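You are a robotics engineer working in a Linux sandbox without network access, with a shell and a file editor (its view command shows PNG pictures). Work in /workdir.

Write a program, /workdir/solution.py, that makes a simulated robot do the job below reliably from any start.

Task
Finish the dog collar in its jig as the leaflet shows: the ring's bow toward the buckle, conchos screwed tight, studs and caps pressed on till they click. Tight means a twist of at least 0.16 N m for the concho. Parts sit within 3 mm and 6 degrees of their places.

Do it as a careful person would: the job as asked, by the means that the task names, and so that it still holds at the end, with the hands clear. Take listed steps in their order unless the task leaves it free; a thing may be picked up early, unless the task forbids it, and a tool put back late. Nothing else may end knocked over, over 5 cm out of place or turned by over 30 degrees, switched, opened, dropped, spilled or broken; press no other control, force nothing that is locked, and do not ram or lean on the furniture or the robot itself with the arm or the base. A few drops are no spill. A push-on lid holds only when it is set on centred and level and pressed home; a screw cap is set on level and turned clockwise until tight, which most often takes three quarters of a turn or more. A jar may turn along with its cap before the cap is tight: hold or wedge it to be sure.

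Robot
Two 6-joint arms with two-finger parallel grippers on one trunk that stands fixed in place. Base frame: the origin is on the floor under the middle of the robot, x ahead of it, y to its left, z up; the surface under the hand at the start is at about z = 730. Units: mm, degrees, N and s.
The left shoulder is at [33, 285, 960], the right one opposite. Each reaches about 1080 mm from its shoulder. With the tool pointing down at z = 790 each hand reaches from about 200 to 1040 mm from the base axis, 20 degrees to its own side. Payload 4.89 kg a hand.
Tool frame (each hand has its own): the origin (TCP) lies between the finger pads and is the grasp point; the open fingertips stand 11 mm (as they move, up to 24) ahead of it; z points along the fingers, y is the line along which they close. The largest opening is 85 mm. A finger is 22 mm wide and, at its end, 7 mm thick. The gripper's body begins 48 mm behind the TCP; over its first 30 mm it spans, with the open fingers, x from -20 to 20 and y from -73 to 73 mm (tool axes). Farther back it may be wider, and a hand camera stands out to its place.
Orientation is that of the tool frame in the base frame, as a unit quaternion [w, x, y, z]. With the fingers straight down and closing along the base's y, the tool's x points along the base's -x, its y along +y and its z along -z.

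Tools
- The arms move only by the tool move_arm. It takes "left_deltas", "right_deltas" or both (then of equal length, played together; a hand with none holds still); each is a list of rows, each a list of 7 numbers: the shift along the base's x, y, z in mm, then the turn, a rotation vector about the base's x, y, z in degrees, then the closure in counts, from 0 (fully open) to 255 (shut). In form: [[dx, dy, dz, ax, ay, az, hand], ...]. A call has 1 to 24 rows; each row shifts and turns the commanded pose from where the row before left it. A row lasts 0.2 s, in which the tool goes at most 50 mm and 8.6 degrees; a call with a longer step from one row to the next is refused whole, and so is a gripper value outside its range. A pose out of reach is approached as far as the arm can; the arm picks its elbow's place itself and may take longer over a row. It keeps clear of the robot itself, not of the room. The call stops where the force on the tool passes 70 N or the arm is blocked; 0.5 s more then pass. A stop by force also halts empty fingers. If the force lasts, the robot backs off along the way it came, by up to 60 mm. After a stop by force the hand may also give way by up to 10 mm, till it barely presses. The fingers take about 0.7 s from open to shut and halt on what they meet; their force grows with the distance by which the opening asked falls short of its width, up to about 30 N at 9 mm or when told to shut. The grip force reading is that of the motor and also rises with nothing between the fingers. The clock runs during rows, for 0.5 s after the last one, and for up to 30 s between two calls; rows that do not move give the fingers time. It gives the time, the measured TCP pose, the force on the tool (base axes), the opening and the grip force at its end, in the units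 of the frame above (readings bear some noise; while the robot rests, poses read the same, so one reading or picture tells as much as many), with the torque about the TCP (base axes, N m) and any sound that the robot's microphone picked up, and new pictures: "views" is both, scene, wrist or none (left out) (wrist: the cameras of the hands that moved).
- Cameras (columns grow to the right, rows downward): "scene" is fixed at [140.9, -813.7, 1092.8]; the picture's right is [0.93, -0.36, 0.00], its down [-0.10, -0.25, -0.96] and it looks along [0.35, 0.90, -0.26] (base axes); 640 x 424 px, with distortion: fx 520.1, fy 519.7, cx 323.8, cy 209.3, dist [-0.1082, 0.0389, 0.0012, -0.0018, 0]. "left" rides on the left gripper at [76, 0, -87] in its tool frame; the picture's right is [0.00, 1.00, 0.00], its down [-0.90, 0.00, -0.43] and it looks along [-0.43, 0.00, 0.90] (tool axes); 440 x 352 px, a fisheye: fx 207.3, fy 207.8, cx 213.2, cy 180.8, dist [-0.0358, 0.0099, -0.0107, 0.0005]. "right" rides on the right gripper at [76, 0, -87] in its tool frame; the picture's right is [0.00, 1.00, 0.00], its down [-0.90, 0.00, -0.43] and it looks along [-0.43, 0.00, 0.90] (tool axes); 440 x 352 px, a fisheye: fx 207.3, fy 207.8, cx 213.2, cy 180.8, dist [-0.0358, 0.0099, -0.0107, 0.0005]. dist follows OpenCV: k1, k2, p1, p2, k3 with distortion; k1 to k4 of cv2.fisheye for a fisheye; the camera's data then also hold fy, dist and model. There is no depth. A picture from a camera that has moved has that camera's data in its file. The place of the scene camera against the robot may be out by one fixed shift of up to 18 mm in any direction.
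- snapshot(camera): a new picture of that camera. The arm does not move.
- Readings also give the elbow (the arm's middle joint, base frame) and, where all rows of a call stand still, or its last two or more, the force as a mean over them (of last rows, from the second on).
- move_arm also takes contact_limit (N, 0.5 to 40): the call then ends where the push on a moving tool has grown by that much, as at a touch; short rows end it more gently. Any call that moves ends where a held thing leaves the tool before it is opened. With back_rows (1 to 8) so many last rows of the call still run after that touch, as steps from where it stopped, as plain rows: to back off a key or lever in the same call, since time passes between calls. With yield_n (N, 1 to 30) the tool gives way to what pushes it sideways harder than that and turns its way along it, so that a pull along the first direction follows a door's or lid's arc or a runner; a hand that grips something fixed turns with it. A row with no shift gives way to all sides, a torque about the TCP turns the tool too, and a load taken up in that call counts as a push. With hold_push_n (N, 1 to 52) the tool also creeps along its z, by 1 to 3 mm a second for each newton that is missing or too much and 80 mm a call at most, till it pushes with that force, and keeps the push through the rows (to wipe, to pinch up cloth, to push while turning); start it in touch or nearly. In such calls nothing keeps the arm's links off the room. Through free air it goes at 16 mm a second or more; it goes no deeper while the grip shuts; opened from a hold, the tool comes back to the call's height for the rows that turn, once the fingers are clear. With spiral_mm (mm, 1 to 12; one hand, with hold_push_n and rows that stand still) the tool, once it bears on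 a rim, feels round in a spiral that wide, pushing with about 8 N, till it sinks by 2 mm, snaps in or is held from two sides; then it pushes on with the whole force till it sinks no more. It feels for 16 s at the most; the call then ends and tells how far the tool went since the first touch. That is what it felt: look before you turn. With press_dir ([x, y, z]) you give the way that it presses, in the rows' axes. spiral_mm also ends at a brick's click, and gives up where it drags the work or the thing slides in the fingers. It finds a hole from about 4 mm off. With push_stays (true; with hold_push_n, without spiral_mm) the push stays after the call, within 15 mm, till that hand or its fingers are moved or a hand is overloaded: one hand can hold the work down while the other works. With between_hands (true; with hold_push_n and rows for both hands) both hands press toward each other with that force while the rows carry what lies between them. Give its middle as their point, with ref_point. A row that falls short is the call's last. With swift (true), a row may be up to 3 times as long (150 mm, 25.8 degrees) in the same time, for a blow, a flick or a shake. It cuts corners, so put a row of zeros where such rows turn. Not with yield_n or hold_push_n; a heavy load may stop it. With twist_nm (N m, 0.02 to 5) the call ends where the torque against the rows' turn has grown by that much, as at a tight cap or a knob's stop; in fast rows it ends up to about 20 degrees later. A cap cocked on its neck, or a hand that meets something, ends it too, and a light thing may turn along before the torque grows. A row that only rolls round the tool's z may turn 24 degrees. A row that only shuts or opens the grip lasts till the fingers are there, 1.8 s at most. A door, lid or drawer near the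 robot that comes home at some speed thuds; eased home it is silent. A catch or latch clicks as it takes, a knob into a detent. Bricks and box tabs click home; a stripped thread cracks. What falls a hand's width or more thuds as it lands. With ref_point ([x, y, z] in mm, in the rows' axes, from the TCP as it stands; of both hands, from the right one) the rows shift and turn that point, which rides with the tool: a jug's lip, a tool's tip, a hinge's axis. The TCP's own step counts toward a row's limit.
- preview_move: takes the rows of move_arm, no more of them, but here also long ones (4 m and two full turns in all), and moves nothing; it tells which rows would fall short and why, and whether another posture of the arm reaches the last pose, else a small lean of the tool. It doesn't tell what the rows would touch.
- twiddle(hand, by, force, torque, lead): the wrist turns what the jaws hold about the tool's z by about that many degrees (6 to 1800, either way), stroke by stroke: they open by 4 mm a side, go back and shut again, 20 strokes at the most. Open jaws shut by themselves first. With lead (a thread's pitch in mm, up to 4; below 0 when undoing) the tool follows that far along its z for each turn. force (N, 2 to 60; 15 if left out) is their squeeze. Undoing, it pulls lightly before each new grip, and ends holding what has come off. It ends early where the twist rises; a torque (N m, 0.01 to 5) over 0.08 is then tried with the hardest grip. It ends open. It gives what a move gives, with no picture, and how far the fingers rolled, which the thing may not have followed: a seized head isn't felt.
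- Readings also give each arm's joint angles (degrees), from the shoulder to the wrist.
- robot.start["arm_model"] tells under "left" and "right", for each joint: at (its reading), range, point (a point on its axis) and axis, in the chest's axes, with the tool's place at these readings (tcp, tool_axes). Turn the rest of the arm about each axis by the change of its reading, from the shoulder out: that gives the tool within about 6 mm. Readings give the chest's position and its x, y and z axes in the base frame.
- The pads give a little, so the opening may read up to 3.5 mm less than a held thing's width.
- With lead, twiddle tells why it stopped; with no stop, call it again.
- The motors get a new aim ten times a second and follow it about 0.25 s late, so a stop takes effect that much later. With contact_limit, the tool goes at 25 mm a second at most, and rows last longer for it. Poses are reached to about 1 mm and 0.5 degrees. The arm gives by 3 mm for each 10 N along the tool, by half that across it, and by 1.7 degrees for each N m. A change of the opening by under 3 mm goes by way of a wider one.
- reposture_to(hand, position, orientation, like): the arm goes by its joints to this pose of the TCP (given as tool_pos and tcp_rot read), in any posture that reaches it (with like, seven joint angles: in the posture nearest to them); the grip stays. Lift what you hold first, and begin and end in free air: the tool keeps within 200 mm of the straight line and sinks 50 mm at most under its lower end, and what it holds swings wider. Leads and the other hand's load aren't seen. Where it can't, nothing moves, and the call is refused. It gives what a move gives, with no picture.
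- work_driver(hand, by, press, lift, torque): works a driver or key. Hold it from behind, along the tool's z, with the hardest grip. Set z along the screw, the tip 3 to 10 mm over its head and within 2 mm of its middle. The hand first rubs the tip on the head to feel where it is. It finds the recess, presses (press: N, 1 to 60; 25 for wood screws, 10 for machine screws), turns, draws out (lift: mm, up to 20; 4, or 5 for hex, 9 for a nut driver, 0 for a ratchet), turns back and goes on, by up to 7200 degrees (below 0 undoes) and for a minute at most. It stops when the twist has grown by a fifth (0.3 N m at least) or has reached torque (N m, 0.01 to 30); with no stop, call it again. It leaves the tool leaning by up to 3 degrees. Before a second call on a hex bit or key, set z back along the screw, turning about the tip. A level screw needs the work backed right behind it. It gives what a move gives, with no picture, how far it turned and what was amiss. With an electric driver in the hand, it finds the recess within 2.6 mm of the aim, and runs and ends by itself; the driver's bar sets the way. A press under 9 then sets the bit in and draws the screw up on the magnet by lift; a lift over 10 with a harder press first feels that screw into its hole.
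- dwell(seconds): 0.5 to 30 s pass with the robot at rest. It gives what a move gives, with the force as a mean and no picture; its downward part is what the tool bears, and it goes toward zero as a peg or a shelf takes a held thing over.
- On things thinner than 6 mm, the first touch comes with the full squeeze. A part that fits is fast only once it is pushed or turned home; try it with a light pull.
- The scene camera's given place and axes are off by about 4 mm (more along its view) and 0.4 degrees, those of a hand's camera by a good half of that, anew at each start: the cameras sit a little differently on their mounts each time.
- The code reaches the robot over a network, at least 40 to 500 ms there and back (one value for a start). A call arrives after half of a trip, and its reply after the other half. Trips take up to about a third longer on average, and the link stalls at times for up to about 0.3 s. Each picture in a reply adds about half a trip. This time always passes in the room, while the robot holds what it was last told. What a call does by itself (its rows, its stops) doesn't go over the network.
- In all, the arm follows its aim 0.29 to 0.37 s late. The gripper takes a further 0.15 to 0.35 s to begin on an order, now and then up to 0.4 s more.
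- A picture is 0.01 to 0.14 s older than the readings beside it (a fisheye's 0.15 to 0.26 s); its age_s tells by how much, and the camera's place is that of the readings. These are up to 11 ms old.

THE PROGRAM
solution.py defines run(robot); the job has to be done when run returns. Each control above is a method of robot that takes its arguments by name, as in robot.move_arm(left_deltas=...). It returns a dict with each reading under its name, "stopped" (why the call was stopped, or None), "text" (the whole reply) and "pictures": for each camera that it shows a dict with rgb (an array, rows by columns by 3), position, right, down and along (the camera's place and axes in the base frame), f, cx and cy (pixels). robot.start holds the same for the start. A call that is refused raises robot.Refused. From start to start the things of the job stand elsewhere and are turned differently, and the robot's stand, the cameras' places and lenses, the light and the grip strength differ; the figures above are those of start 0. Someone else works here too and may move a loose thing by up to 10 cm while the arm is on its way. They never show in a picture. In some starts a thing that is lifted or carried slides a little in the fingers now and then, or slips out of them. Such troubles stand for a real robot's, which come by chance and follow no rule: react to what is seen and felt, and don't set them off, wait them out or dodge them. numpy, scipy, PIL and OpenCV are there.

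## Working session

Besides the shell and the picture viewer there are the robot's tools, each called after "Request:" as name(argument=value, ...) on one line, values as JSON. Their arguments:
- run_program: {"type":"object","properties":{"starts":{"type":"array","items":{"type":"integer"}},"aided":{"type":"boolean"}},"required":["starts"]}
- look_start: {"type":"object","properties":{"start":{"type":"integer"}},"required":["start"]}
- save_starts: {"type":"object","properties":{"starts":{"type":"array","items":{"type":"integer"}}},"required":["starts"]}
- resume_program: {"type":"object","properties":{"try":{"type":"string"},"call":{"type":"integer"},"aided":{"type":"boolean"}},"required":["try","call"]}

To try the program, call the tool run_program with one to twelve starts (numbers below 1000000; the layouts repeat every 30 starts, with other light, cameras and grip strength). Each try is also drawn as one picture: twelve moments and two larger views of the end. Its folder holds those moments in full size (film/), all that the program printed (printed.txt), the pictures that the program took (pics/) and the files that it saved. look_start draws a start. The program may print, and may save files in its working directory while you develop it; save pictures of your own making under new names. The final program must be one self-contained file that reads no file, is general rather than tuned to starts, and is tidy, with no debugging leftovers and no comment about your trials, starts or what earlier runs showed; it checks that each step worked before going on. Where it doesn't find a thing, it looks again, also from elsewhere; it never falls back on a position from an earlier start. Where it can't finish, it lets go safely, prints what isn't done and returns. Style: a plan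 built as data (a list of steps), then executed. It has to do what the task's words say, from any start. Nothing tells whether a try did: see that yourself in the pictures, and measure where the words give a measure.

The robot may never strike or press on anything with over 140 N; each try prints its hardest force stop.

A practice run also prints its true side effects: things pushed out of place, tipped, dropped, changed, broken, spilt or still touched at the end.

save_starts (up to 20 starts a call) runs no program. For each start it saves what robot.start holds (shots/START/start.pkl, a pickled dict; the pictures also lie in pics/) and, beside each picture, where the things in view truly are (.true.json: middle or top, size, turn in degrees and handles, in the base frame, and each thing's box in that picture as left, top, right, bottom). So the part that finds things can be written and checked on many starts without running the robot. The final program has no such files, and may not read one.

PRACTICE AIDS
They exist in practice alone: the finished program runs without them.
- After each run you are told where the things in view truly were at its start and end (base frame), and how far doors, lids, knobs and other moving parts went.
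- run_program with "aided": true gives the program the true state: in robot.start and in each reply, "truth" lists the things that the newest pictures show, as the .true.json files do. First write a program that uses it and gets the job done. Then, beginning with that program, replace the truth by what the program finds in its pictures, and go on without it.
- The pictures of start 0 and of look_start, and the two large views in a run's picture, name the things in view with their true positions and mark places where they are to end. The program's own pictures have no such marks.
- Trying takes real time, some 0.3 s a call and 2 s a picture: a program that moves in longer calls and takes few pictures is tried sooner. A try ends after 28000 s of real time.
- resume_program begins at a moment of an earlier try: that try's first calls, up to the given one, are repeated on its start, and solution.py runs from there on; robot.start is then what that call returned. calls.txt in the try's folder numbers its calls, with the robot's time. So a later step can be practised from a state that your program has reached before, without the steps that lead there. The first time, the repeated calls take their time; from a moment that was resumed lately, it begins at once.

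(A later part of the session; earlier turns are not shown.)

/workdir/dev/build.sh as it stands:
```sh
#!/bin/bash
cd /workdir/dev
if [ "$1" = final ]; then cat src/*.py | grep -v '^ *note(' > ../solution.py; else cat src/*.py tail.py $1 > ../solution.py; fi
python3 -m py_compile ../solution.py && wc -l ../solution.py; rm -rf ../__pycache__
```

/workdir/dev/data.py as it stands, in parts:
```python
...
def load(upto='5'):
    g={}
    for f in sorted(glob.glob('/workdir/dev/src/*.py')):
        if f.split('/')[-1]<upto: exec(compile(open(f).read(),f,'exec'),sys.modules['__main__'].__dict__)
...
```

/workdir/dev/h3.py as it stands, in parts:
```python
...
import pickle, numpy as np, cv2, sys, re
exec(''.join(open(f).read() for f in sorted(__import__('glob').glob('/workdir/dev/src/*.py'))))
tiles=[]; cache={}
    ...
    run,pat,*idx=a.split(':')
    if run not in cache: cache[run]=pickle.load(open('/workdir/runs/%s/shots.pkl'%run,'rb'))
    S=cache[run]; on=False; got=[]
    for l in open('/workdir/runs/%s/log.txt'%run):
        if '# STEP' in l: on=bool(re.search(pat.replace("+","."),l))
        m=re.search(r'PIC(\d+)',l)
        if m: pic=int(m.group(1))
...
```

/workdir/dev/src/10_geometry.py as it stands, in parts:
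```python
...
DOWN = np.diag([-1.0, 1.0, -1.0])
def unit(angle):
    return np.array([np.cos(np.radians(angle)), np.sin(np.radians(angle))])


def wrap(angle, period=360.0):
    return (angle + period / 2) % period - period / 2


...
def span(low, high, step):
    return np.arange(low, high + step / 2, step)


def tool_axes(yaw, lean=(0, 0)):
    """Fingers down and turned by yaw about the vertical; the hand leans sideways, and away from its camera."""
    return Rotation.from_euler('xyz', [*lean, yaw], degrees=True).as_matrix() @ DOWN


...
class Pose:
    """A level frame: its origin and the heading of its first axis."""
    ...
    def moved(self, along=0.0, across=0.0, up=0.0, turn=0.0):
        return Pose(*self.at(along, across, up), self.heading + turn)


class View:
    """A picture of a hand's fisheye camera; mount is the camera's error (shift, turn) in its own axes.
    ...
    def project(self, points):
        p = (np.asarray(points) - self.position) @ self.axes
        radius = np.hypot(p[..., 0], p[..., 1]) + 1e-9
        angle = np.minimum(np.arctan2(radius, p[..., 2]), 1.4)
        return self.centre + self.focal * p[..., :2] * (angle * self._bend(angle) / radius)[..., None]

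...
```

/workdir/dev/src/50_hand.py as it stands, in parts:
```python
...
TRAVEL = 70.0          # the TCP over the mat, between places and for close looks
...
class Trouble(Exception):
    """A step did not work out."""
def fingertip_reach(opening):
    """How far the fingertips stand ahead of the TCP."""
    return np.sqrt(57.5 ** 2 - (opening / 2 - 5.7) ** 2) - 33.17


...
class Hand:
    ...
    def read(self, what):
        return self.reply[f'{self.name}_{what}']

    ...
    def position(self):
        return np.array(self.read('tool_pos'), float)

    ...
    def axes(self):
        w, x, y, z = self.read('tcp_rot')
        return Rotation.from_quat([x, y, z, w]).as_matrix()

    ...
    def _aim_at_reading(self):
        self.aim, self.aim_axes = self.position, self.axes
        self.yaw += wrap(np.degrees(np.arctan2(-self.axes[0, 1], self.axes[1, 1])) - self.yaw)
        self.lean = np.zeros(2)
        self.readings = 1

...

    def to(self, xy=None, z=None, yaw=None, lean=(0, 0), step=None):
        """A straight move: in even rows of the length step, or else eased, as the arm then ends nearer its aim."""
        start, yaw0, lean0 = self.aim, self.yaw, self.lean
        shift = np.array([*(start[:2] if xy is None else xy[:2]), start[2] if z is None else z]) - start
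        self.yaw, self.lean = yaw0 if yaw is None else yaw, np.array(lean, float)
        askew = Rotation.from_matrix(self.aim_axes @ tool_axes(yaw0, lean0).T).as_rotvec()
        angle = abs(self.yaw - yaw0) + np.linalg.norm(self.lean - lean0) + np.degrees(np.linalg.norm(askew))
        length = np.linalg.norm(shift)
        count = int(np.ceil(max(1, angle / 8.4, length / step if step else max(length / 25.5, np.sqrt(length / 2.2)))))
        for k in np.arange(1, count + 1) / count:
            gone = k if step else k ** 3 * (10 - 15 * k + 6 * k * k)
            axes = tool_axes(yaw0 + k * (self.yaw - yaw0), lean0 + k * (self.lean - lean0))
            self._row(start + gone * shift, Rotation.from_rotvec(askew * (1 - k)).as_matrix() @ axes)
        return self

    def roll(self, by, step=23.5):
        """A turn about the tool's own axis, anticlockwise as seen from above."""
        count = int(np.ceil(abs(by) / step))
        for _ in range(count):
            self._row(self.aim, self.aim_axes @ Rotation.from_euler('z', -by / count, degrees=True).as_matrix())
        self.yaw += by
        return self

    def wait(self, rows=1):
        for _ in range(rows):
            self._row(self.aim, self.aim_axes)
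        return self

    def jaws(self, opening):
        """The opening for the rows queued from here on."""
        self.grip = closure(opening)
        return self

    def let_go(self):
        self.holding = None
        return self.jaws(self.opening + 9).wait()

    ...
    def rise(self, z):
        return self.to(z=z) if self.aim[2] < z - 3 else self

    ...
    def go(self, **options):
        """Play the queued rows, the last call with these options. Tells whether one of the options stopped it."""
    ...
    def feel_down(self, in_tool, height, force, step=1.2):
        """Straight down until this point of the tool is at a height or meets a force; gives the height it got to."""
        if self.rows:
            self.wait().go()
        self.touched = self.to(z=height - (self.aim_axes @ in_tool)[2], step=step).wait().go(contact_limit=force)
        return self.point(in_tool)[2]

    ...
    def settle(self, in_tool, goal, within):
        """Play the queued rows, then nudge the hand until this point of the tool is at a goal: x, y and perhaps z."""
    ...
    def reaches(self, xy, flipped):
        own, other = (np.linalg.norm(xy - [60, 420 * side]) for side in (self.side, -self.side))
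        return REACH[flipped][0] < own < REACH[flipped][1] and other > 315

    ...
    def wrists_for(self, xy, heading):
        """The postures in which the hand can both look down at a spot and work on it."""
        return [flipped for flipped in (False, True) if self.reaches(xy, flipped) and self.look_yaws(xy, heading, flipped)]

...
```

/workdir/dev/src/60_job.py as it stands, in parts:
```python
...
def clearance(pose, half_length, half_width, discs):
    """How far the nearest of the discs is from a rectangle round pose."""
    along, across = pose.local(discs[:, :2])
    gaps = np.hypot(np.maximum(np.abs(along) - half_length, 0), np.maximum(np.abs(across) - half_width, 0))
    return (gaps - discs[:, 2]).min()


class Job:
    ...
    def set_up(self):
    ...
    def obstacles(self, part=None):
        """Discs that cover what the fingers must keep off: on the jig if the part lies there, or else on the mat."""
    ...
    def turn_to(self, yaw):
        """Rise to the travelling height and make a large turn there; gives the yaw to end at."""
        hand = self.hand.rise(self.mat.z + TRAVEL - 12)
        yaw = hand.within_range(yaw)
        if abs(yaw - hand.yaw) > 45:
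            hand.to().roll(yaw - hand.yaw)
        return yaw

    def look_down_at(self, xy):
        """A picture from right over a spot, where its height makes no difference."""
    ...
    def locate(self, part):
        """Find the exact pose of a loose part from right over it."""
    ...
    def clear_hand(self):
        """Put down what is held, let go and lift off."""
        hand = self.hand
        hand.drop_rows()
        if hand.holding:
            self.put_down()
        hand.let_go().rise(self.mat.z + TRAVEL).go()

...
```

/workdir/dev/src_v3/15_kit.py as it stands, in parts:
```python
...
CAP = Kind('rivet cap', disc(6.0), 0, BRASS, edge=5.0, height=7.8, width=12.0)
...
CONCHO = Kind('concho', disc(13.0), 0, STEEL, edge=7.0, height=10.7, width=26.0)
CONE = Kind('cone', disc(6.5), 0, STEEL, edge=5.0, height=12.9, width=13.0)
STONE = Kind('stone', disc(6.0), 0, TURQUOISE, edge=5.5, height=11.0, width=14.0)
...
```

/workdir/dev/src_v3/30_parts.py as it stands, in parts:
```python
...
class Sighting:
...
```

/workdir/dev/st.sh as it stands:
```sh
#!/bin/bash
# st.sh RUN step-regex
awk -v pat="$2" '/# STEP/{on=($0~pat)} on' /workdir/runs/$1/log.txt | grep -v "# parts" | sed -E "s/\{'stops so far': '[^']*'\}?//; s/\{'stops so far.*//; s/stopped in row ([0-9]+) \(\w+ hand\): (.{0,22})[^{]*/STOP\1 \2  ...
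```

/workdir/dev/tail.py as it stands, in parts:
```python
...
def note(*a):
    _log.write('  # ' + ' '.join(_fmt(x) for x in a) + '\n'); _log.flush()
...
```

```bash
cd /workdir/dev; python3 - <<'E'
p='src/50_hand.py'; s=open(p).read()
s=s.replace('''        self.yaw += wrap(np.degrees(np.arctan2(-self.axes[0, 1], self.axes[1, 1])) - self.yaw)
        self.lean = np.zeros(2)
''','''        *lean, yaw = Rotation.from_matrix(self.axes @ DOWN).as_euler('xyz', degrees=True)
        self.yaw += wrap(yaw - self.yaw)
        self.lean = 5 * np.round(np.divide(lean, 5))
''')
s=s.replace("yaw=None, lean=(0, 0), step=None):","yaw=None, lean=None, step=None):")
s=s.replace("yaw0 if yaw is None else yaw, np.array(lean, float)","yaw0 if yaw is None else yaw, lean0 if lean is None else np.array(lean)")
s=s.replace('''    def roll(self, by, step=23.5):''','''    def lead(self, in_tool, point, yaw, lean=(0, 0)):
        """A straight move that brings this point of the tool to a point of the room."""
        end = point - tool_axes(yaw, lean) @ in_tool
        return self.to(end, end[2], yaw, lean)

    def roll(self, by, step=23.5):''')
open(p,'w').write(s)
p='src/60_job.py'; s=open(p).read()
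s=s.replace("hand.let_go().rise(self.mat.z + TRAVEL).go()","hand.let_go().rise(self.mat.z + TRAVEL).to(lean=(0, 0)).go()")
open(p,'w').write(s)
E
cat > exp4.py <<'E'


# ======== turn-over tests
import random
NAMES = {'rivet cap': CAP, 'cone stud': CONE, 'turquoise stud': STONE, 'concho': CONCHO}
def truth_near(job, xy, kind):
    T = [t for t in job.hand.reply.get('truth') or [] if NAMES.get(t['name']) is kind]
    T = [t for t in T if np.linalg.norm(np.array(t['centre'][:2]) - xy) < 45]
    return min(T, key=lambda t: np.linalg.norm(np.array(t['centre'][:2]) - xy)) if T else None
def clearing(job, yaw):
    hand, discs = job.hand, job.obstacles()
    spots = [job.mat.moved(a, b) for a in span(-310, 310, 5) for b in span(-110, 110, 5)]
    spots = [s for s in spots if s.x < job.strap.x - 60 and all(hand.reaches(s.xy + d * unit(yaw), False) for d in (-125, 0, 216))]
    return max(spots, key=lambda s: min(clearance(replace(s, heading=yaw).moved(8), 20, 14, discs), 12) - np.linalg.norm(s.xy - hand.aim[:2]) / 500)
def stroke(job, kind, xy, heading, ground, u, first=-30, then=60, up=1.0):
    hand = job.hand
    yaw = job.turn_to(heading + 180)
    corner = np.array([11, 0, fingertip_reach(kind.width)])
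    spot = xy - u * unit(yaw)
    hand.jaws(kind.width + 10).lead(corner, [*spot, job.mat.z + 40], yaw, (0, first)).lead(corner, [*spot, ground + 8], yaw, (0, first))
    h = hand.feel_down(corner, ground + 0.7, 4, step=2.5)
    hand.settle(corner, spot if hand.touched else [*spot, ground + 0.7], 1.2)
    hand.jaws(max(kind.width - 12, 0)).wait().go()
    note('tilted grip', h - ground, hand.touched, hand.opening)
    if hand.opening < kind.width - 4: raise Trouble('missed')
    hand.to(z=job.mat.z + 62)
    yaw = job.turn_to(-90 * hand.side)
    goal = clearing(job, yaw)
    corner = corner * [-1, 1, 1]
    hand.to(goal.xy, job.mat.z + 62, yaw, (0, 0)).lead(corner, [*goal.xy, job.mat.z + 30], yaw, (0, then)).to(z=hand.aim[2] - 24)
    h = hand.feel_down(corner, job.mat.z + up, 4, step=2)
    note('tilted down', h - job.mat.z, hand.touched, hand.opening)
    hand.let_go().wait().to(z=job.mat.z + 50).to(z=job.mat.z + TRAVEL, lean=(0, 0)).go()
    return goal.xy - 6 * unit(yaw), yaw
def exp(robot):
    job = Job(robot); job.set_up(); hand = job.hand
    for kind, count in ((STONE, 1), (CONE, 1), (CAP, 1), (CONCHO, 1)):
        parts = [p for p in job.loose if p.kind is kind and hand.reaches(p.middle, False) and hand.reaches(p.middle - 125 * unit(-90), False) and hand.reaches(p.middle + 76 * unit(-90), False)]
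        for part in sorted(parts, key=lambda p: -p.pose.x)[:count]:
            note('STEP', kind.name)
            try:
                job.locate(part); job.loose.remove(part) if False else None
                job.loose = [p for p in job.loose if p is not part]
                xy, ground, u = part.middle, job.mat.z + 4.5, 4
                for k in range(4):
                    xy, yaw = stroke(job, kind, xy, 90, ground, u)
                    job.look_down_at(xy)
                    t = truth_near(job, xy, kind)
                    if not t: note('LOST'); break
                    xy = np.array(t['centre'][:2], float)
                    job.look_down_at(xy)
                    note('STATE', kind.name, k, 'tilt', t['tilt'], 'yaw', t['yaw'], t['centre'], t['size'], t['foot_top_z'])
                    ground, u = job.mat.z, (7 if t['tilt'] > 140 else 5 if t['tilt'] > 40 else 1.5)
                    if kind is CONCHO and 40 < t['tilt'] < 140: u = 9
                job.loose.append(Sighting(kind, Pose(*xy, job.mat.z, 90), 1))
            except Trouble as t:
                note('TROUBLE', str(t)); job.clear_hand()
_run = exp
E
./build.sh exp4.py
```

```text
1258 ../solution.py
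```

Request:
run_program(starts=[0,21], aided=true)

```text
start 0: the program ran to its end; ended at 173 s after 64 calls; force stops 0; side effects: none; picture: runs/026_start0/film.png
truly, at the start (base frame, mm): dee ring middle [340.0, 281.0, 755.0], turned -90.0 degrees; ring keeper middle [270.0, 276.0, 757.0], turned -90.0 degrees; leather rosette middle [340.0, -4.0, 754.0], turned -90.0 degrees; leather rosette middle [340.0, -74.0, 754.0], turned -90.0 degrees; leather rosette middle [340.0, -144.0, 754.0], turned -90.0 degrees; rivet cap middle [340.0, 206.0, 757.0], turned -90.0 degrees; rivet cap middle [270.0, 206.0, 757.0], turned -90.0 degrees; cone stud middle [340.0, 136.0, 759.0], turned -90.0 degrees; cone stud middle [270.0, 136.0, 759.0], turned -90.0 degrees; cone stud middle [340.0, 66.0, 759.0], turned -90.0 degrees; cone stud middle [270.0, 66.0, 759.0], turned -90.0 degrees; concho middle [270.0, -4.0, 758.0], turned -90.0 degrees; concho middle [270.0, -74.0, 758.0], turned -90.0 degrees; concho middle [270.0, -144.0, 758.0], turned -90.0 degrees; turquoise stud middle [340.0, -214.0, 758.0], turned -90.0 degrees; turquoise stud middle [270.0, -214.0, 758.0], turned -90.0 degrees
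truly, at the end (base frame, mm): dee ring middle [340.0, 281.0, 755.0], turned -90.0 degrees; ring keeper middle [270.0, 276.0, 757.0], turned -90.0 degrees; leather rosette middle [340.0, -4.0, 754.0], turned -90.0 degrees; leather rosette middle [340.0, -74.0, 754.0], turned -90.0 degrees; leather rosette middle [340.0, -144.0, 754.0], turned -90.0 degrees; rivet cap middle [270.0, 206.0, 757.0], turned -90.0 degrees; cone stud middle [340.0, 136.0, 759.0], turned -90.0 degrees; cone stud middle [270.0, 136.0, 759.0], turned -90.0 degrees; cone stud middle [308.0, 114.0, 751.0], turned -129.0 degrees; cone stud middle [270.0, 66.0, 759.0], turned -89.0 degrees; concho middle [270.0, -4.0, 758.0], turned -90.0 degrees; concho middle [302.0, 53.0, 750.0], turned 78.0 degrees; concho middle [270.0, -144.0, 758.0], turned -90.0 degrees; turquoise stud middle [340.0, -214.0, 758.0], turned -90.0 degrees; turquoise stud middle [270.0, -214.0, 758.0], turned -90.0 degrees; turquoise stud middle [340.0, -284.0, 758.0], turned -90.0 degrees

start 21: the program ran to its end; ended at 239 s after 81 calls; force stops 0; side effects: none; picture: runs/026_start21/film.png
truly, at the start (base frame, mm): dee ring middle [440.0, 381.0, 755.0], turned -90.0 degrees; ring keeper middle [370.0, 376.0, 757.0], turned -90.0 degrees; leather rosette middle [440.0, 96.0, 754.0], turned -90.0 degrees; leather rosette middle [440.0, 26.0, 754.0], turned -90.0 degrees; leather rosette middle [440.0, -44.0, 754.0], turned -90.0 degrees; rivet cap middle [440.0, 306.0, 757.0], turned -90.0 degrees; rivet cap middle [370.0, 306.0, 757.0], turned -90.0 degrees; cone stud middle [440.0, 236.0, 759.0], turned -90.0 degrees; cone stud middle [370.0, 236.0, 759.0], turned -90.0 degrees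; cone stud middle [440.0, 166.0, 759.0], turned -90.0 degrees; cone stud middle [370.0, 166.0, 759.0], turned -90.0 degrees; concho middle [370.0, 96.0, 758.0], turned -90.0 degrees; concho middle [370.0, 26.0, 758.0], turned -90.0 degrees; concho middle [370.0, -44.0, 758.0], turned -90.0 degrees; turquoise stud middle [440.0, -114.0, 758.0], turned -90.0 degrees; turquoise stud middle [370.0, -114.0, 758.0], turned -90.0 degrees
truly, at the end (base frame, mm): dee ring middle [440.0, 381.0, 755.0], turned -90.0 degrees; ring keeper middle [370.0, 376.0, 757.0], turned -90.0 degrees; leather rosette middle [440.0, 96.0, 754.0], turned -90.0 degrees; leather rosette middle [440.0, 26.0, 754.0], turned -90.0 degrees; leather rosette middle [440.0, -56.0, 753.0], turned -106.0 degrees; rivet cap middle [401.0, 318.0, 749.0], turned -22.0 degrees; rivet cap middle [370.0, 306.0, 757.0], turned -90.0 degrees; cone stud middle [440.0, 236.0, 759.0], turned -90.0 degrees; cone stud middle [370.0, 236.0, 759.0], turned -90.0 degrees; cone stud middle [370.0, 166.0, 759.0], turned -90.0 degrees; concho middle [370.0, 96.0, 758.0], turned -90.0 degrees; concho middle [370.0, 26.0, 758.0], turned -90.0 degrees; concho middle [405.0, -77.0, 750.0], turned -108.0 degrees; turquoise stud middle [440.0, -114.0, 758.0], turned -90.0 degrees; turquoise stud middle [370.0, -114.0, 758.0], turned -90.0 degrees; turquoise stud middle [405.0, -171.0, 751.0], turned 132.0 degrees
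```

```bash
cd /workdir; for r in 026_start0 026_start21; do dev/st.sh $r "" | grep -E "#" | grep -v pinpoint | cut -c1-150; done; dev/st.sh 026_start21 "stone" | head -24
```

```text
 # STEP cone
 # tilted grip 0.87 False 12.70
 # tilted down 1.43 False 12.70
 # STATE cone 0 tilt 90 yaw 177.00 [311.00 76.00 751.00] [13.00 12.00 13.00] [743.00 759.00]
 # tilted grip 0.47 False 13.30
 # tilted down 0.77 False 13.30
 # STATE cone 1 tilt 180 yaw 110.00 [309.00 88.00 751.00] [13.00 12.00 13.00] [745.00 758.00]
 # tilted grip 0.48 True 12.90
 # tilted down 0.80 False 12.90
 # STATE cone 2 tilt 124 yaw 149.00 [307.00 107.00 750.00] [13.00 12.00 13.00] [739.00 761.00]
 # tilted grip 1.87 False 12.70
 # tilted down 0.73 False 12.30
 # STATE cone 3 tilt 0 yaw -129.00 [308.00 114.00 751.00] [13.00 12.00 13.00] [745.00 758.00]
 # STEP concho
 # tilted grip 0.58 False 24.90
 # tilted down 0.60 False 24.90
 # STATE concho 0 tilt 90 yaw 0.00 [300.00 47.00 757.00] [26.00 25.00 11.00] [741.00 774.00]
 # tilted grip 0.37 False 26.00
 # tilted down 0.71 False 26.00
 # STATE concho 1 tilt 180 yaw 71.00 [303.00 59.00 750.00] [26.00 25.00 11.00] [745.00 756.00]
 # tilted grip 6.99 True 21.10
 # TROUBLE missed
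 # STEP stone
 # tilted grip 1.09 False 13.50
 # tilted down 0.96 False 13.50
 # LOST
 # STEP cone
 # TROUBLE the cone is not where it was seen
 # STEP rivet cap
 # tilted grip 0.98 False 11.50
 # tilted down 0.81 False 11.50
 # STATE rivet cap 0 tilt 90 yaw -2.00 [408.00 319.00 751.00] [12.00 11.00 8.00] [743.00 758.00]
 # tilted grip 0.29 False 12.10
 # tilted down 0.14 False 12.10
 # STATE rivet cap 1 tilt 180 yaw 67.00 [410.00 330.00 749.00] [12.00 11.00 8.00] [745.00 753.00]
 # tilted grip 0.09 False 12.10
 # tilted down 1.41 False 12.10
 # STATE rivet cap 2 tilt 90 yaw 1.00 [407.00 335.00 751.00] [12.00 11.00 8.00] [743.00 759.00]
 # tilted grip 0.18 False 11.90
 # TROUBLE the left arm did not get there: STOP15 the held thing left th 
 # STEP concho
 # tilted grip 0.31 False 24.90
 # tilted down 0.22 False 24.90
 # STATE concho 0 tilt 90 yaw -180.00 [403.00 -73.00 757.00] [26.00 25.00 11.00] [741.00 774.00]
 # tilted grip 1.41 False 25.80
 # tilted down 0.48 False 25.80
 # STATE concho 1 tilt 180 yaw 108.00 [406.00 -75.00 750.00] [26.00 25.00 11.00] [745.00 756.00]
 # tilted grip 0.80 False 26.10
 # tilted down 0.79 False 26.10
 # STATE concho 2 tilt 90 yaw 179.00 [406.00 -69.00 757.00] [26.00 25.00 11.00] [741.00 774.00]
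 # tilted grip 1.21 False 26.10
 # tilted down 0.07 False 26.10
 # STATE concho 3 tilt 0 yaw -108.00 [405.00 -77.00 750.00] [26.00 25.00 11.00] [745.00 756.00]
 # STEP stone
9 40.8 l locate/look n17 p[440.7 -261.7 815.0] e[-90.1 0.1 0.1] w85.1 PIC7
 # pinpoint <440.69 -183.70 753.05 h90.0>
10 44.0 l exp/stroke/feel_down n12 p[440.8 -177.1 783.6] e[-89.9 -0.1 -29.9] w24.5 
11 45.6 l exp/stroke/feel_down n4 {cl4} p[440.7 -177.0 777.2] e[-89.9 -0.1 -29.9] w24.5 
12 46.9 l exp/stroke n1 p[440.6 -177.0 777.2] e[-89.9 -0.1 -29.9] w13.5 
 # tilted grip 1.09 False 13.50
13 53.3 l exp/stroke/feel_down n22 p[404.5 -174.9 773.3] e[-90.1 -0.3 60.0] w13.5 
14 54.8 l exp/stroke/feel_down n4 {cl4} p[404.4 -175.7 767.7] e[-90.1 -0.3 60.0] w13.5 
 # tilted down 0.96 False 13.50
15 58.6 l exp/stroke n14 p[405.6 -175.1 814.6] e[-90.0 -0.1 -0.1] w22.5 
16 60.7 l exp/look n7 p[403.4 -227.8 813.5] e[-90.0 -0.1 -0.1] w22.5 PIC8
 # LOST
```

View /workdir/runs/026_start21/film.png

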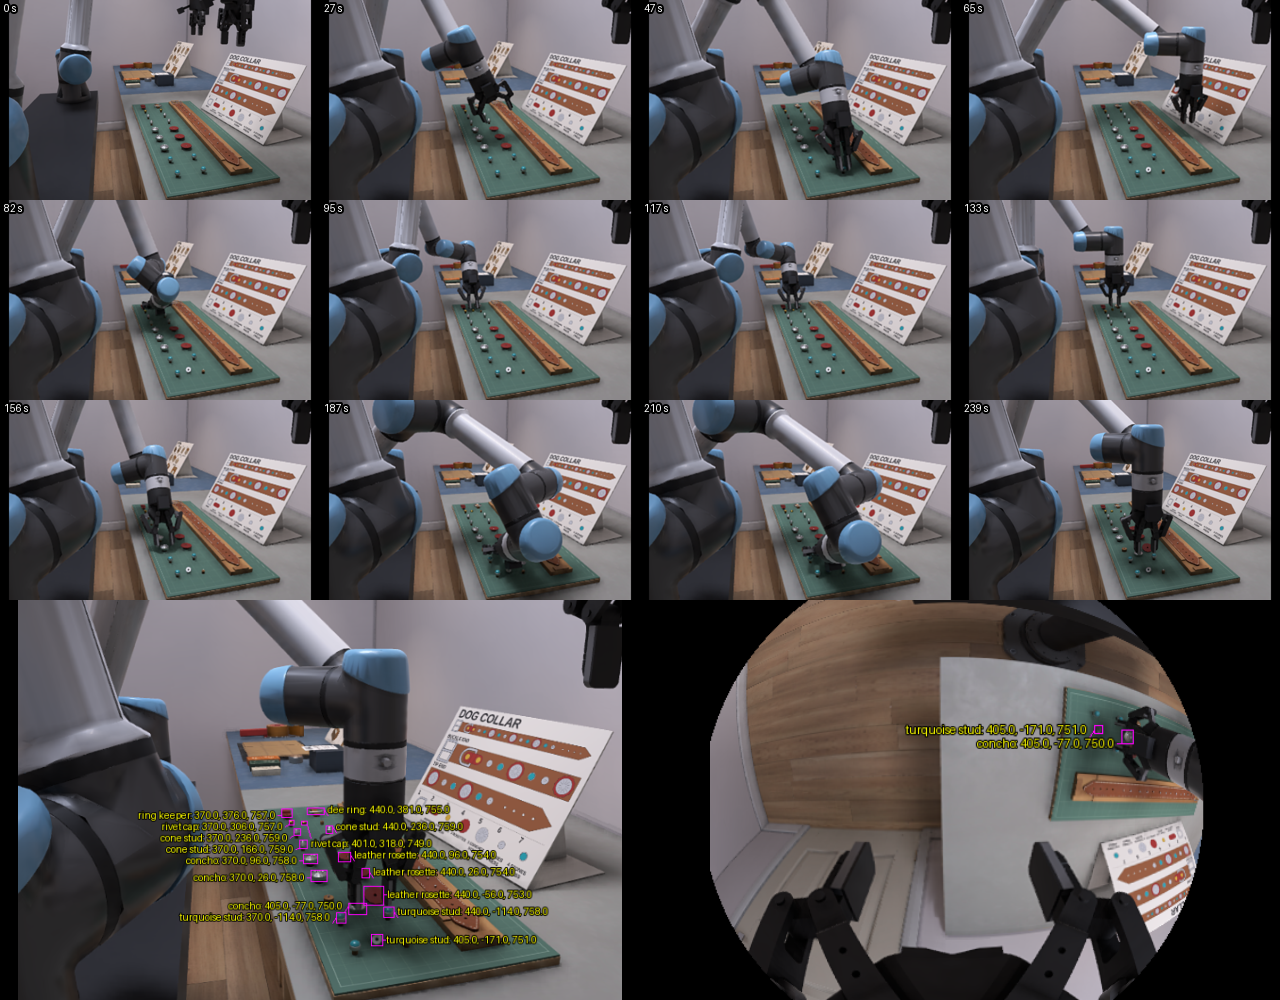

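```bash
cd /workdir; cat > dev/h4.py <<'E'
# h4.py out.png RUN... : crops of each STATE
import pickle, numpy as np, cv2, sys, re, glob
exec(''.join(open(f).read() for f in sorted(glob.glob('/workdir/dev/src/*.py'))))
tiles=[]
for run in sys.argv[2:]:
    S=pickle.load(open('/workdir/runs/%s/shots.pkl'%run,'rb'))
    for l in open('/workdir/runs/%s/log.txt'%run):
        m=re.search(r'PIC(\d+)',l)
        if m: pic=int(m.group(1))
        m=re.search(r'# STATE (.*?) \d+ tilt (\d+)',l)
        if m or 'LOST' in l:
            v=View(S[pic][2]); c=v.project([*v.position[:2],750]).astype(int)
            im=np.asarray(S[pic][2]['rgb'])[max(c[1]-26,0):c[1]+26,c[0]-26:c[0]+26]
            im=cv2.resize(im,(156,156),interpolation=cv2.INTER_CUBIC)
            im=np.clip(im*(110/np.median(im)),0,255).astype(np.uint8) if np.median(im)<80 else im
            cv2.putText(im,'%s %s'%(m.group(1)[-6:],m.group(2)) if m else 'lost',(2,12),0,0.4,(255,255,0),1); tiles.append(im)
n=9
while len(tiles)%n: tiles.append(tiles[0]*0)
cv2.imwrite(sys.argv[1],np.vstack([np.hstack(tiles[i:i+n]) for i in range(0,len(tiles),n)])[...,::-1])
E
python3 dev/h4.py /tmp/a.png 026_start0 026_start21; dev/st.sh 026_start21 "cone" | head
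```

```text
 # STEP cone
17 64.6 l locate/look n15 p[611.0 18.6 814.6] e[-90.0 -0.1 -0.1] w22.5 PIC9
 # TROUBLE the cone is not where it was seen
18 66.2 l exp/clear_hand n2 p[611.0 18.5 814.6] e[-90.0 -0.1 -0.1] w31.5 
```

View /tmp/a.png

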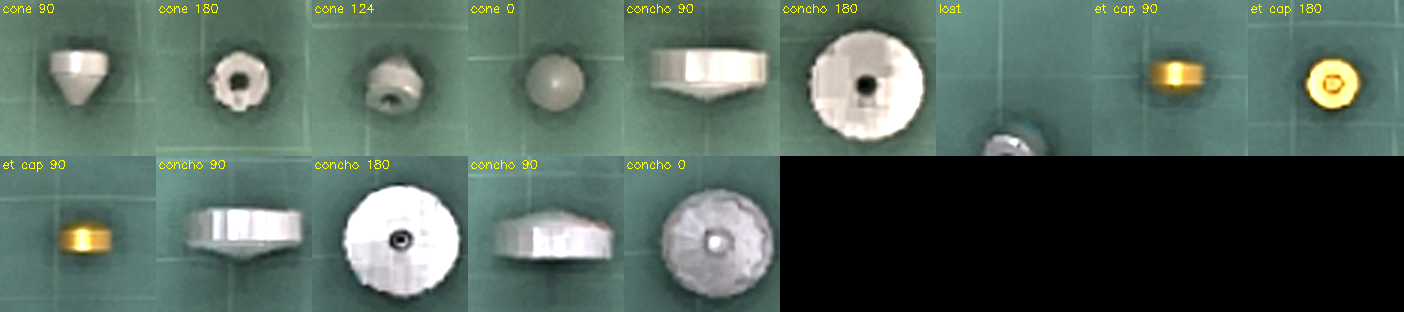

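```bash
cd /workdir/dev; python3 - <<'E'
s=open('exp4.py').read()
a=s.index('def exp(robot)')
s=s[:a]+'''def exp(robot):
    rng = random.Random()
    job = Job(robot); job.set_up(); hand = job.hand
    for kind, count in ((STONE, 2), (CONE, 2), (CAP, 1), (CONCHO, 1)):
        parts = [p for p in job.loose if p.kind is kind and p.score > 0.7 and hand.wrists_for(p.middle, 90)[:1] == [False] and hand.reaches(p.middle - 125 * unit(-90), False)]
        parts = sorted(parts, key=lambda p: -p.pose.y)[:2 if kind is STONE else 9]
        for part in parts[::-1][:count]:
            note('STEP', kind.name)
            try:
                job.locate(part)
                job.loose = [p for p in job.loose if p is not part]
                xy, ground, u = part.middle, job.mat.z + 4.5, 4
                for k in range(4):
                    wild = rng.random() < 0.5
                    xy, yaw = stroke(job, kind, xy, 90 + rng.uniform(-10, 10), ground, u, then=rng.choice((20, 35, 45, 60)) if wild else 60, up=rng.uniform(1, 14) if wild else 1)
                    job.look_down_at(xy)
                    t = truth_near(job, xy, kind)
                    if not t: note('LOST'); break
                    xy = np.array(t['centre'][:2], float)
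                    job.look_down_at(xy)
                    note('STATE', kind.name, k, 'tilt', t['tilt'], 'yaw', t['yaw'], t['centre'], 'wild' if wild else '')
                    ground, u = job.mat.z, (6 if t['tilt'] > 140 else 4 if t['tilt'] > 40 else 1.5)
                    if kind is CONCHO and 40 < t['tilt'] < 140: u = 9
                job.loose.append(Sighting(kind, Pose(*xy, job.mat.z, 90), 1))
            except Trouble as t:
                note('TROUBLE', str(t)); job.clear_hand()
_run = exp
'''
s=s.replace("moved(8), 20, 14, discs), 12)","moved(8), 20, job.half, discs), 12)").replace("    goal = clearing(job, yaw)\n","    job.half = kind.width / 2 + 14\n    goal = clearing(job, yaw)\n")
s=s.replace("then)).to(z=hand.aim[2] - 24)","then)).to(z=hand.aim[2] - 25 + up)")
open('exp4.py','w').write(s)
E
./build.sh exp4.py
```

```text
1262 ../solution.py
```

Request:
run_program(starts=[11,13,23,225,428], aided=true)

```text
start 11: the program ran to its end; ended at 604 s after 215 calls; force stops 0; side effects: none; picture: runs/027_start11/film.png
truly, at the start (base frame, mm): dee ring middle [390.0, 381.0, 755.0], turned -90.0 degrees; ring keeper middle [320.0, 376.0, 757.0], turned -90.0 degrees; leather rosette middle [390.0, 96.0, 754.0], turned -90.0 degrees; leather rosette middle [390.0, 26.0, 754.0], turned -90.0 degrees; leather rosette middle [390.0, -44.0, 754.0], turned -90.0 degrees; rivet cap middle [390.0, 306.0, 757.0], turned -90.0 degrees; rivet cap middle [320.0, 306.0, 757.0], turned -90.0 degrees; cone stud middle [390.0, 236.0, 759.0], turned -90.0 degrees; cone stud middle [320.0, 236.0, 759.0], turned -90.0 degrees; cone stud middle [390.0, 166.0, 759.0], turned -90.0 degrees; cone stud middle [320.0, 166.0, 759.0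], turned -90.0 degrees; concho middle [320.0, 96.0, 758.0], turned -90.0 degrees; concho middle [320.0, 26.0, 758.0], turned -90.0 degrees; concho middle [320.0, -44.0, 758.0], turned -90.0 degrees; turquoise stud middle [390.0, -114.0, 758.0], turned -90.0 degrees; turquoise stud middle [320.0, -114.0, 758.0], turned -90.0 degrees
truly, at the end (base frame, mm): dee ring middle [390.0, 381.0, 755.0], turned -90.0 degrees; leather rosette middle [390.0, 96.0, 754.0], turned -90.0 degrees; leather rosette middle [390.0, 26.0, 754.0], turned -90.0 degrees; leather rosette middle [390.0, -44.0, 754.0], turned -90.0 degrees; cone stud middle [415.0, 232.0, 751.0], turned -159.0 degrees; concho middle [369.0, -142.0, 750.0], turned -72.0 degrees; turquoise stud middle [356.0, -76.0, 750.0], turned -62.0 degrees; turquoise stud middle [370.0, 215.0, 752.0], turned 179.0 degrees; turquoise stud middle [390.0, -184.0, 758.0], turned -90.0 degrees; turquoise stud middle [320.0, -184.0, 758.0], turned -90.0 degrees; dog collar work board middle [425.0, 96.0, 746.0], turned -90.0 degrees; collar strap middle [486.0, 106.0, 763.0], turned -90.0 degrees

start 13: the program ran to its end; ended at 602 s after 216 calls; force stops 0; side effects: none; picture: runs/027_start13/film.png
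truly, at the start (base frame, mm): dee ring middle [390.0, 331.0, 755.0], turned -90.0 degrees; ring keeper middle [320.0, 326.0, 757.0], turned -90.0 degrees; leather rosette middle [390.0, 46.0, 754.0], turned -90.0 degrees; leather rosette middle [390.0, -24.0, 754.0], turned -90.0 degrees; leather rosette middle [390.0, -94.0, 754.0], turned -90.0 degrees; rivet cap middle [390.0, 256.0, 757.0], turned -90.0 degrees; rivet cap middle [320.0, 256.0, 757.0], turned -90.0 degrees; cone stud middle [390.0, 186.0, 759.0], turned -90.0 degrees; cone stud middle [320.0, 186.0, 759.0], turned -90.0 degrees; cone stud middle [390.0, 116.0, 759.0], turned -90.0 degrees; cone stud middle [320.0, 116.0, 759.0], turned -90.0 degrees; concho middle [320.0, 46.0, 758.0], turned -90.0 degrees; concho middle [320.0, -24.0, 758.0], turned -90.0 degrees; concho middle [320.0, -94.0, 758.0], turned -90.0 degrees; turquoise stud middle [390.0, -164.0, 758.0], turned -90.0 degrees; turquoise stud middle [320.0, -164.0, 758.0], turned -90.0 degrees
truly, at the end (base frame, mm): dee ring middle [390.0, 331.0, 755.0], turned -90.0 degrees; leather rosette middle [390.0, 46.0, 754.0], turned -90.0 degrees; leather rosette middle [390.0, -24.0, 754.0], turned -90.0 degrees; leather rosette middle [390.0, -94.0, 754.0], turned -90.0 degrees; rivet cap middle [355.0, 111.0, 749.0], turned -66.0 degrees; cone stud middle [390.0, 186.0, 759.0], turned -90.0 degrees; cone stud middle [320.0, 186.0, 759.0], turned -90.0 degrees; cone stud middle [427.0, 176.0, 750.0], turned -13.0 degrees; cone stud middle [427.0, 241.0, 750.0], turned 76.0 degrees; concho middle [320.0, 46.0, 758.0], turned -90.0 degrees; concho middle [320.0, -24.0, 758.0], turned -90.0 degrees; concho middle [313.0, 100.0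, 757.0], turned 162.0 degrees; turquoise stud middle [355.0, 226.0, 750.0], turned -130.0 degrees; turquoise stud middle [358.0, 171.0, 751.0], turned 36.0 degrees; turquoise stud middle [390.0, -234.0, 758.0], turned -90.0 degrees; turquoise stud middle [320.0, -234.0, 758.0], turned -90.0 degrees

start 23: the program ran to its end; ended at 542 s after 206 calls; force stops 0; side effects: none; picture: runs/027_start23/film.png
truly, at the start (base frame, mm): dee ring middle [440.0, 281.0, 755.0], turned -90.0 degrees; ring keeper middle [370.0, 276.0, 757.0], turned -90.0 degrees; leather rosette middle [440.0, -4.0, 754.0], turned -90.0 degrees; leather rosette middle [440.0, -74.0, 754.0], turned -90.0 degrees; leather rosette middle [440.0, -144.0, 754.0], turned -90.0 degrees; rivet cap middle [440.0, 206.0, 757.0], turned -90.0 degrees; rivet cap middle [370.0, 206.0, 757.0], turned -90.0 degrees; cone stud middle [440.0, 136.0, 759.0], turned -90.0 degrees; cone stud middle [370.0, 136.0, 759.0], turned -90.0 degrees; cone stud middle [440.0, 66.0, 759.0], turned -90.0 degrees; cone stud middle [370.0, 66.0, 759.0], turned -90.0 degrees; concho middle [370.0, -4.0, 758.0], turned -90.0 degrees; concho middle [370.0, -74.0, 758.0], turned -90.0 degrees; concho middle [370.0, -144.0, 758.0], turned -90.0 degrees; turquoise stud middle [440.0, -214.0, 758.0], turned -90.0 degrees; turquoise stud middle [370.0, -214.0, 758.0], turned -90.0 degrees
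truly, at the end (base frame, mm): dee ring middle [440.0, 281.0, 755.0], turned -90.0 degrees; leather rosette middle [440.0, -4.0, 754.0], turned -90.0 degrees; leather rosette middle [440.0, -74.0, 754.0], turned -90.0 degrees; leather rosette middle [440.0, -144.0, 754.0], turned -90.0 degrees; rivet cap middle [440.0, 206.0, 757.0], turned -90.0 degrees; rivet cap middle [403.0, 189.0, 749.0], turned -52.0 degrees; cone stud middle [440.0, 136.0, 759.0], turned -81.0 degrees; cone stud middle [370.0, 136.0, 759.0], turned -82.0 degrees; cone stud middle [464.0, 126.0, 750.0], turned 96.0 degrees; cone stud middle [462.0, 114.0, 751.0], turned -180.0 degrees; concho middle [370.0, -5.0, 758.0], turned -90.0 degrees; concho middle [370.0, -74.0, 758.0], turned -90.0 degrees; concho middle [364.0, 101.0, 750.0], turned -83.0 degrees; turquoise stud middle [424.0, 140.0, 752.0], turned 144.0 degrees; turquoise stud middle [409.0, 114.0, 751.0], turned 17.0 degrees; turquoise stud middle [440.0, -284.0, 758.0], turned -90.0 degrees

start 225: the program ran to its end; ended at 579 s after 198 calls; force stops 0; side effects: none; picture: runs/027_start225/film.png
truly, at the start (base frame, mm): dee ring middle [390.0, 281.0, 755.0], turned -90.0 degrees; ring keeper middle [320.0, 276.0, 757.0], turned -90.0 degrees; leather rosette middle [390.0, -4.0, 754.0], turned -90.0 degrees; leather rosette middle [390.0, -74.0, 754.0], turned -90.0 degrees; leather rosette middle [390.0, -144.0, 754.0], turned -90.0 degrees; rivet cap middle [390.0, 206.0, 757.0], turned -90.0 degrees; rivet cap middle [320.0, 206.0, 757.0], turned -90.0 degrees; cone stud middle [390.0, 136.0, 759.0], turned -90.0 degrees; cone stud middle [320.0, 136.0, 759.0], turned -90.0 degrees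; cone stud middle [390.0, 66.0, 759.0], turned -90.0 degrees; cone stud middle [320.0, 66.0, 759.0], turned -90.0 degrees; concho middle [320.0, -4.0, 758.0], turned -90.0 degrees; concho middle [320.0, -74.0, 758.0], turned -90.0 degrees; concho middle [320.0, -144.0, 758.0], turned -90.0 degrees; turquoise stud middle [390.0, -214.0, 758.0], turned -90.0 degrees; turquoise stud middle [320.0, -214.0, 758.0], turned -90.0 degrees
truly, at the end (base frame, mm): dee ring middle [390.0, 281.0, 755.0], turned -90.0 degrees; ring keeper middle [320.0, 276.0, 757.0], turned -90.0 degrees; leather rosette middle [390.0, -4.0, 754.0], turned -90.0 degrees; leather rosette middle [390.0, -74.0, 754.0], turned -90.0 degrees; leather rosette middle [390.0, -144.0, 754.0], turned -90.0 degrees; rivet cap middle [420.0, 116.0, 751.0], turned 0.0 degrees; rivet cap middle [320.0, 206.0, 757.0], turned -90.0 degrees; cone stud middle [390.0, 136.0, 759.0], turned -90.0 degrees; cone stud middle [320.0, 136.0, 759.0], turned -97.0 degrees; cone stud middle [416.0, 180.0, 751.0], turned -131.0 degrees; cone stud middle [330.0, 88.0, 751.0], turned 93.0 degrees; concho middle [320.0, -4.0, 758.0], turned -90.0 degrees; concho middle [320.0, -74.0, 758.0], turned -90.0 degrees; concho middle [313.0, 106.0, 750.0], turned -109.0 degrees; turquoise stud middle [299.0, 177.0, 751.0], turned 176.0 degrees; turquoise stud middle [358.0, 125.0, 751.0], turned 90.0 degrees

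start 428: the program ran to its end; ended at 407 s after 145 calls; force stops 0; side effects: none; picture: runs/027_start428/film.png
truly, at the start (base frame, mm): dee ring middle [340.0, 281.0, 755.0], turned -90.0 degrees; ring keeper middle [270.0, 276.0, 757.0], turned -90.0 degrees; leather rosette middle [340.0, -4.0, 754.0], turned -90.0 degrees; leather rosette middle [340.0, -74.0, 754.0], turned -90.0 degrees; leather rosette middle [340.0, -144.0, 754.0], turned -90.0 degrees; rivet cap middle [340.0, 206.0, 757.0], turned -90.0 degrees; rivet cap middle [270.0, 206.0, 757.0], turned -90.0 degrees; cone stud middle [340.0, 136.0, 759.0], turned -90.0 degrees; cone stud middle [270.0, 136.0, 759.0], turned -90.0 degrees; cone stud middle [340.0, 66.0, 759.0], turned -90.0 degrees; cone stud middle [270.0, 66.0, 759.0], turned -90.0 degrees; concho middle [270.0, -4.0, 758.0], turned -90.0 degrees; concho middle [270.0, -74.0, 758.0], turned -90.0 degrees; concho middle [270.0, -144.0, 758.0], turned -90.0 degrees; turquoise stud middle [340.0, -214.0, 758.0], turned -90.0 degrees; turquoise stud middle [270.0, -214.0, 758.0], turned -90.0 degrees
truly, at the end (base frame, mm): dee ring middle [340.0, 281.0, 755.0], turned -90.0 degrees; ring keeper middle [270.0, 276.0, 757.0], turned -90.0 degrees; leather rosette middle [340.0, -4.0, 754.0], turned -90.0 degrees; leather rosette middle [340.0, -74.0, 754.0], turned -90.0 degrees; leather rosette middle [340.0, -144.0, 754.0], turned -90.0 degrees; rivet cap middle [340.0, 206.0, 757.0], turned -96.0 degrees; rivet cap middle [270.0, 206.0, 757.0], turned -90.0 degrees; cone stud middle [340.0, 136.0, 759.0], turned -90.0 degrees; cone stud middle [270.0, 136.0, 759.0], turned -90.0 degrees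; cone stud middle [375.0, 187.0, 750.0], turned 154.0 degrees; cone stud middle [379.0, 125.0, 750.0], turned 44.0 degrees; concho middle [270.0, -4.0, 758.0], turned -90.0 degrees; concho middle [270.0, -74.0, 758.0], turned -90.0 degrees; concho middle [346.0, 186.0, 757.0], turned 3.0 degrees; turquoise stud middle [305.0, 125.0, 751.0], turned 94.0 degrees; turquoise stud middle [270.0, -214.0, 758.0], turned -90.0 degrees
```

```bash
cd /workdir; for r in runs/027*; do echo $r; grep -E "# (STATE|STEP|TROUBLE|LOST)" $r/log.txt | sed -E 's/.*STEP (.*)/\n \1:/; s/.*tilt ([0-9]+) .*\] ?(w?).*/\1\2/; s/.*TROUBLE(.{0,60}).*/[\1]/' | tr '\n' ' '; echo; done; python3 dev/h4.py /tmp/a.png 027_start11 027_start13 027_start23 027_start225 027_start428; python3 -c "
import cv2; a=cv2.imread('/tmp/a.png'); print(a.shape); cv2.imwrite('/tmp/a.png',cv2.resize(a,None,fx=.75,fy=.75,interpolation=cv2.INTER_AREA))"
```

```text
runs/027_start11
  stone: 90 121w 0 90w   stone: 90 180w 90 0   cone: 90 180 124w 124w   cone: 124w 90 0w 0w   rivet cap: 90 180 90 0w   concho: 90 180w 90w 0 
runs/027_start13
  stone: 90w 180 164w 139   stone: 90 164 139w 0   cone: 90 180 124w 124w   cone: 90 180 124 124w   rivet cap: 90 180 90 0w   concho: 38w 28 161 89 
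runs/027_start225
  stone: 90 164w 164 90   stone: 90 164w 164w 164   cone: [ the left arm did not get there: stopped in row 1 (left hand]   cone: 90 124w 124 0   rivet cap: 90 180w 180w 90   concho: 90 180w 90w 0w 
runs/027_start23
  stone: 164w 180w 118w 90w   stone: 90w 0w 139w 139   cone: 90 90w 124w [ missed]   cone: 124w 90 0w 90   rivet cap: 90 180 90w 0   concho: 90w 180 142w 0 
runs/027_start428
  stone: 0w 90 139w 164w   cone: 124w 180w 124w 124w   cone: 90 90w 90w [ missed]   concho: 160w 111 0w 90 
(1872, 1404, 3)
```

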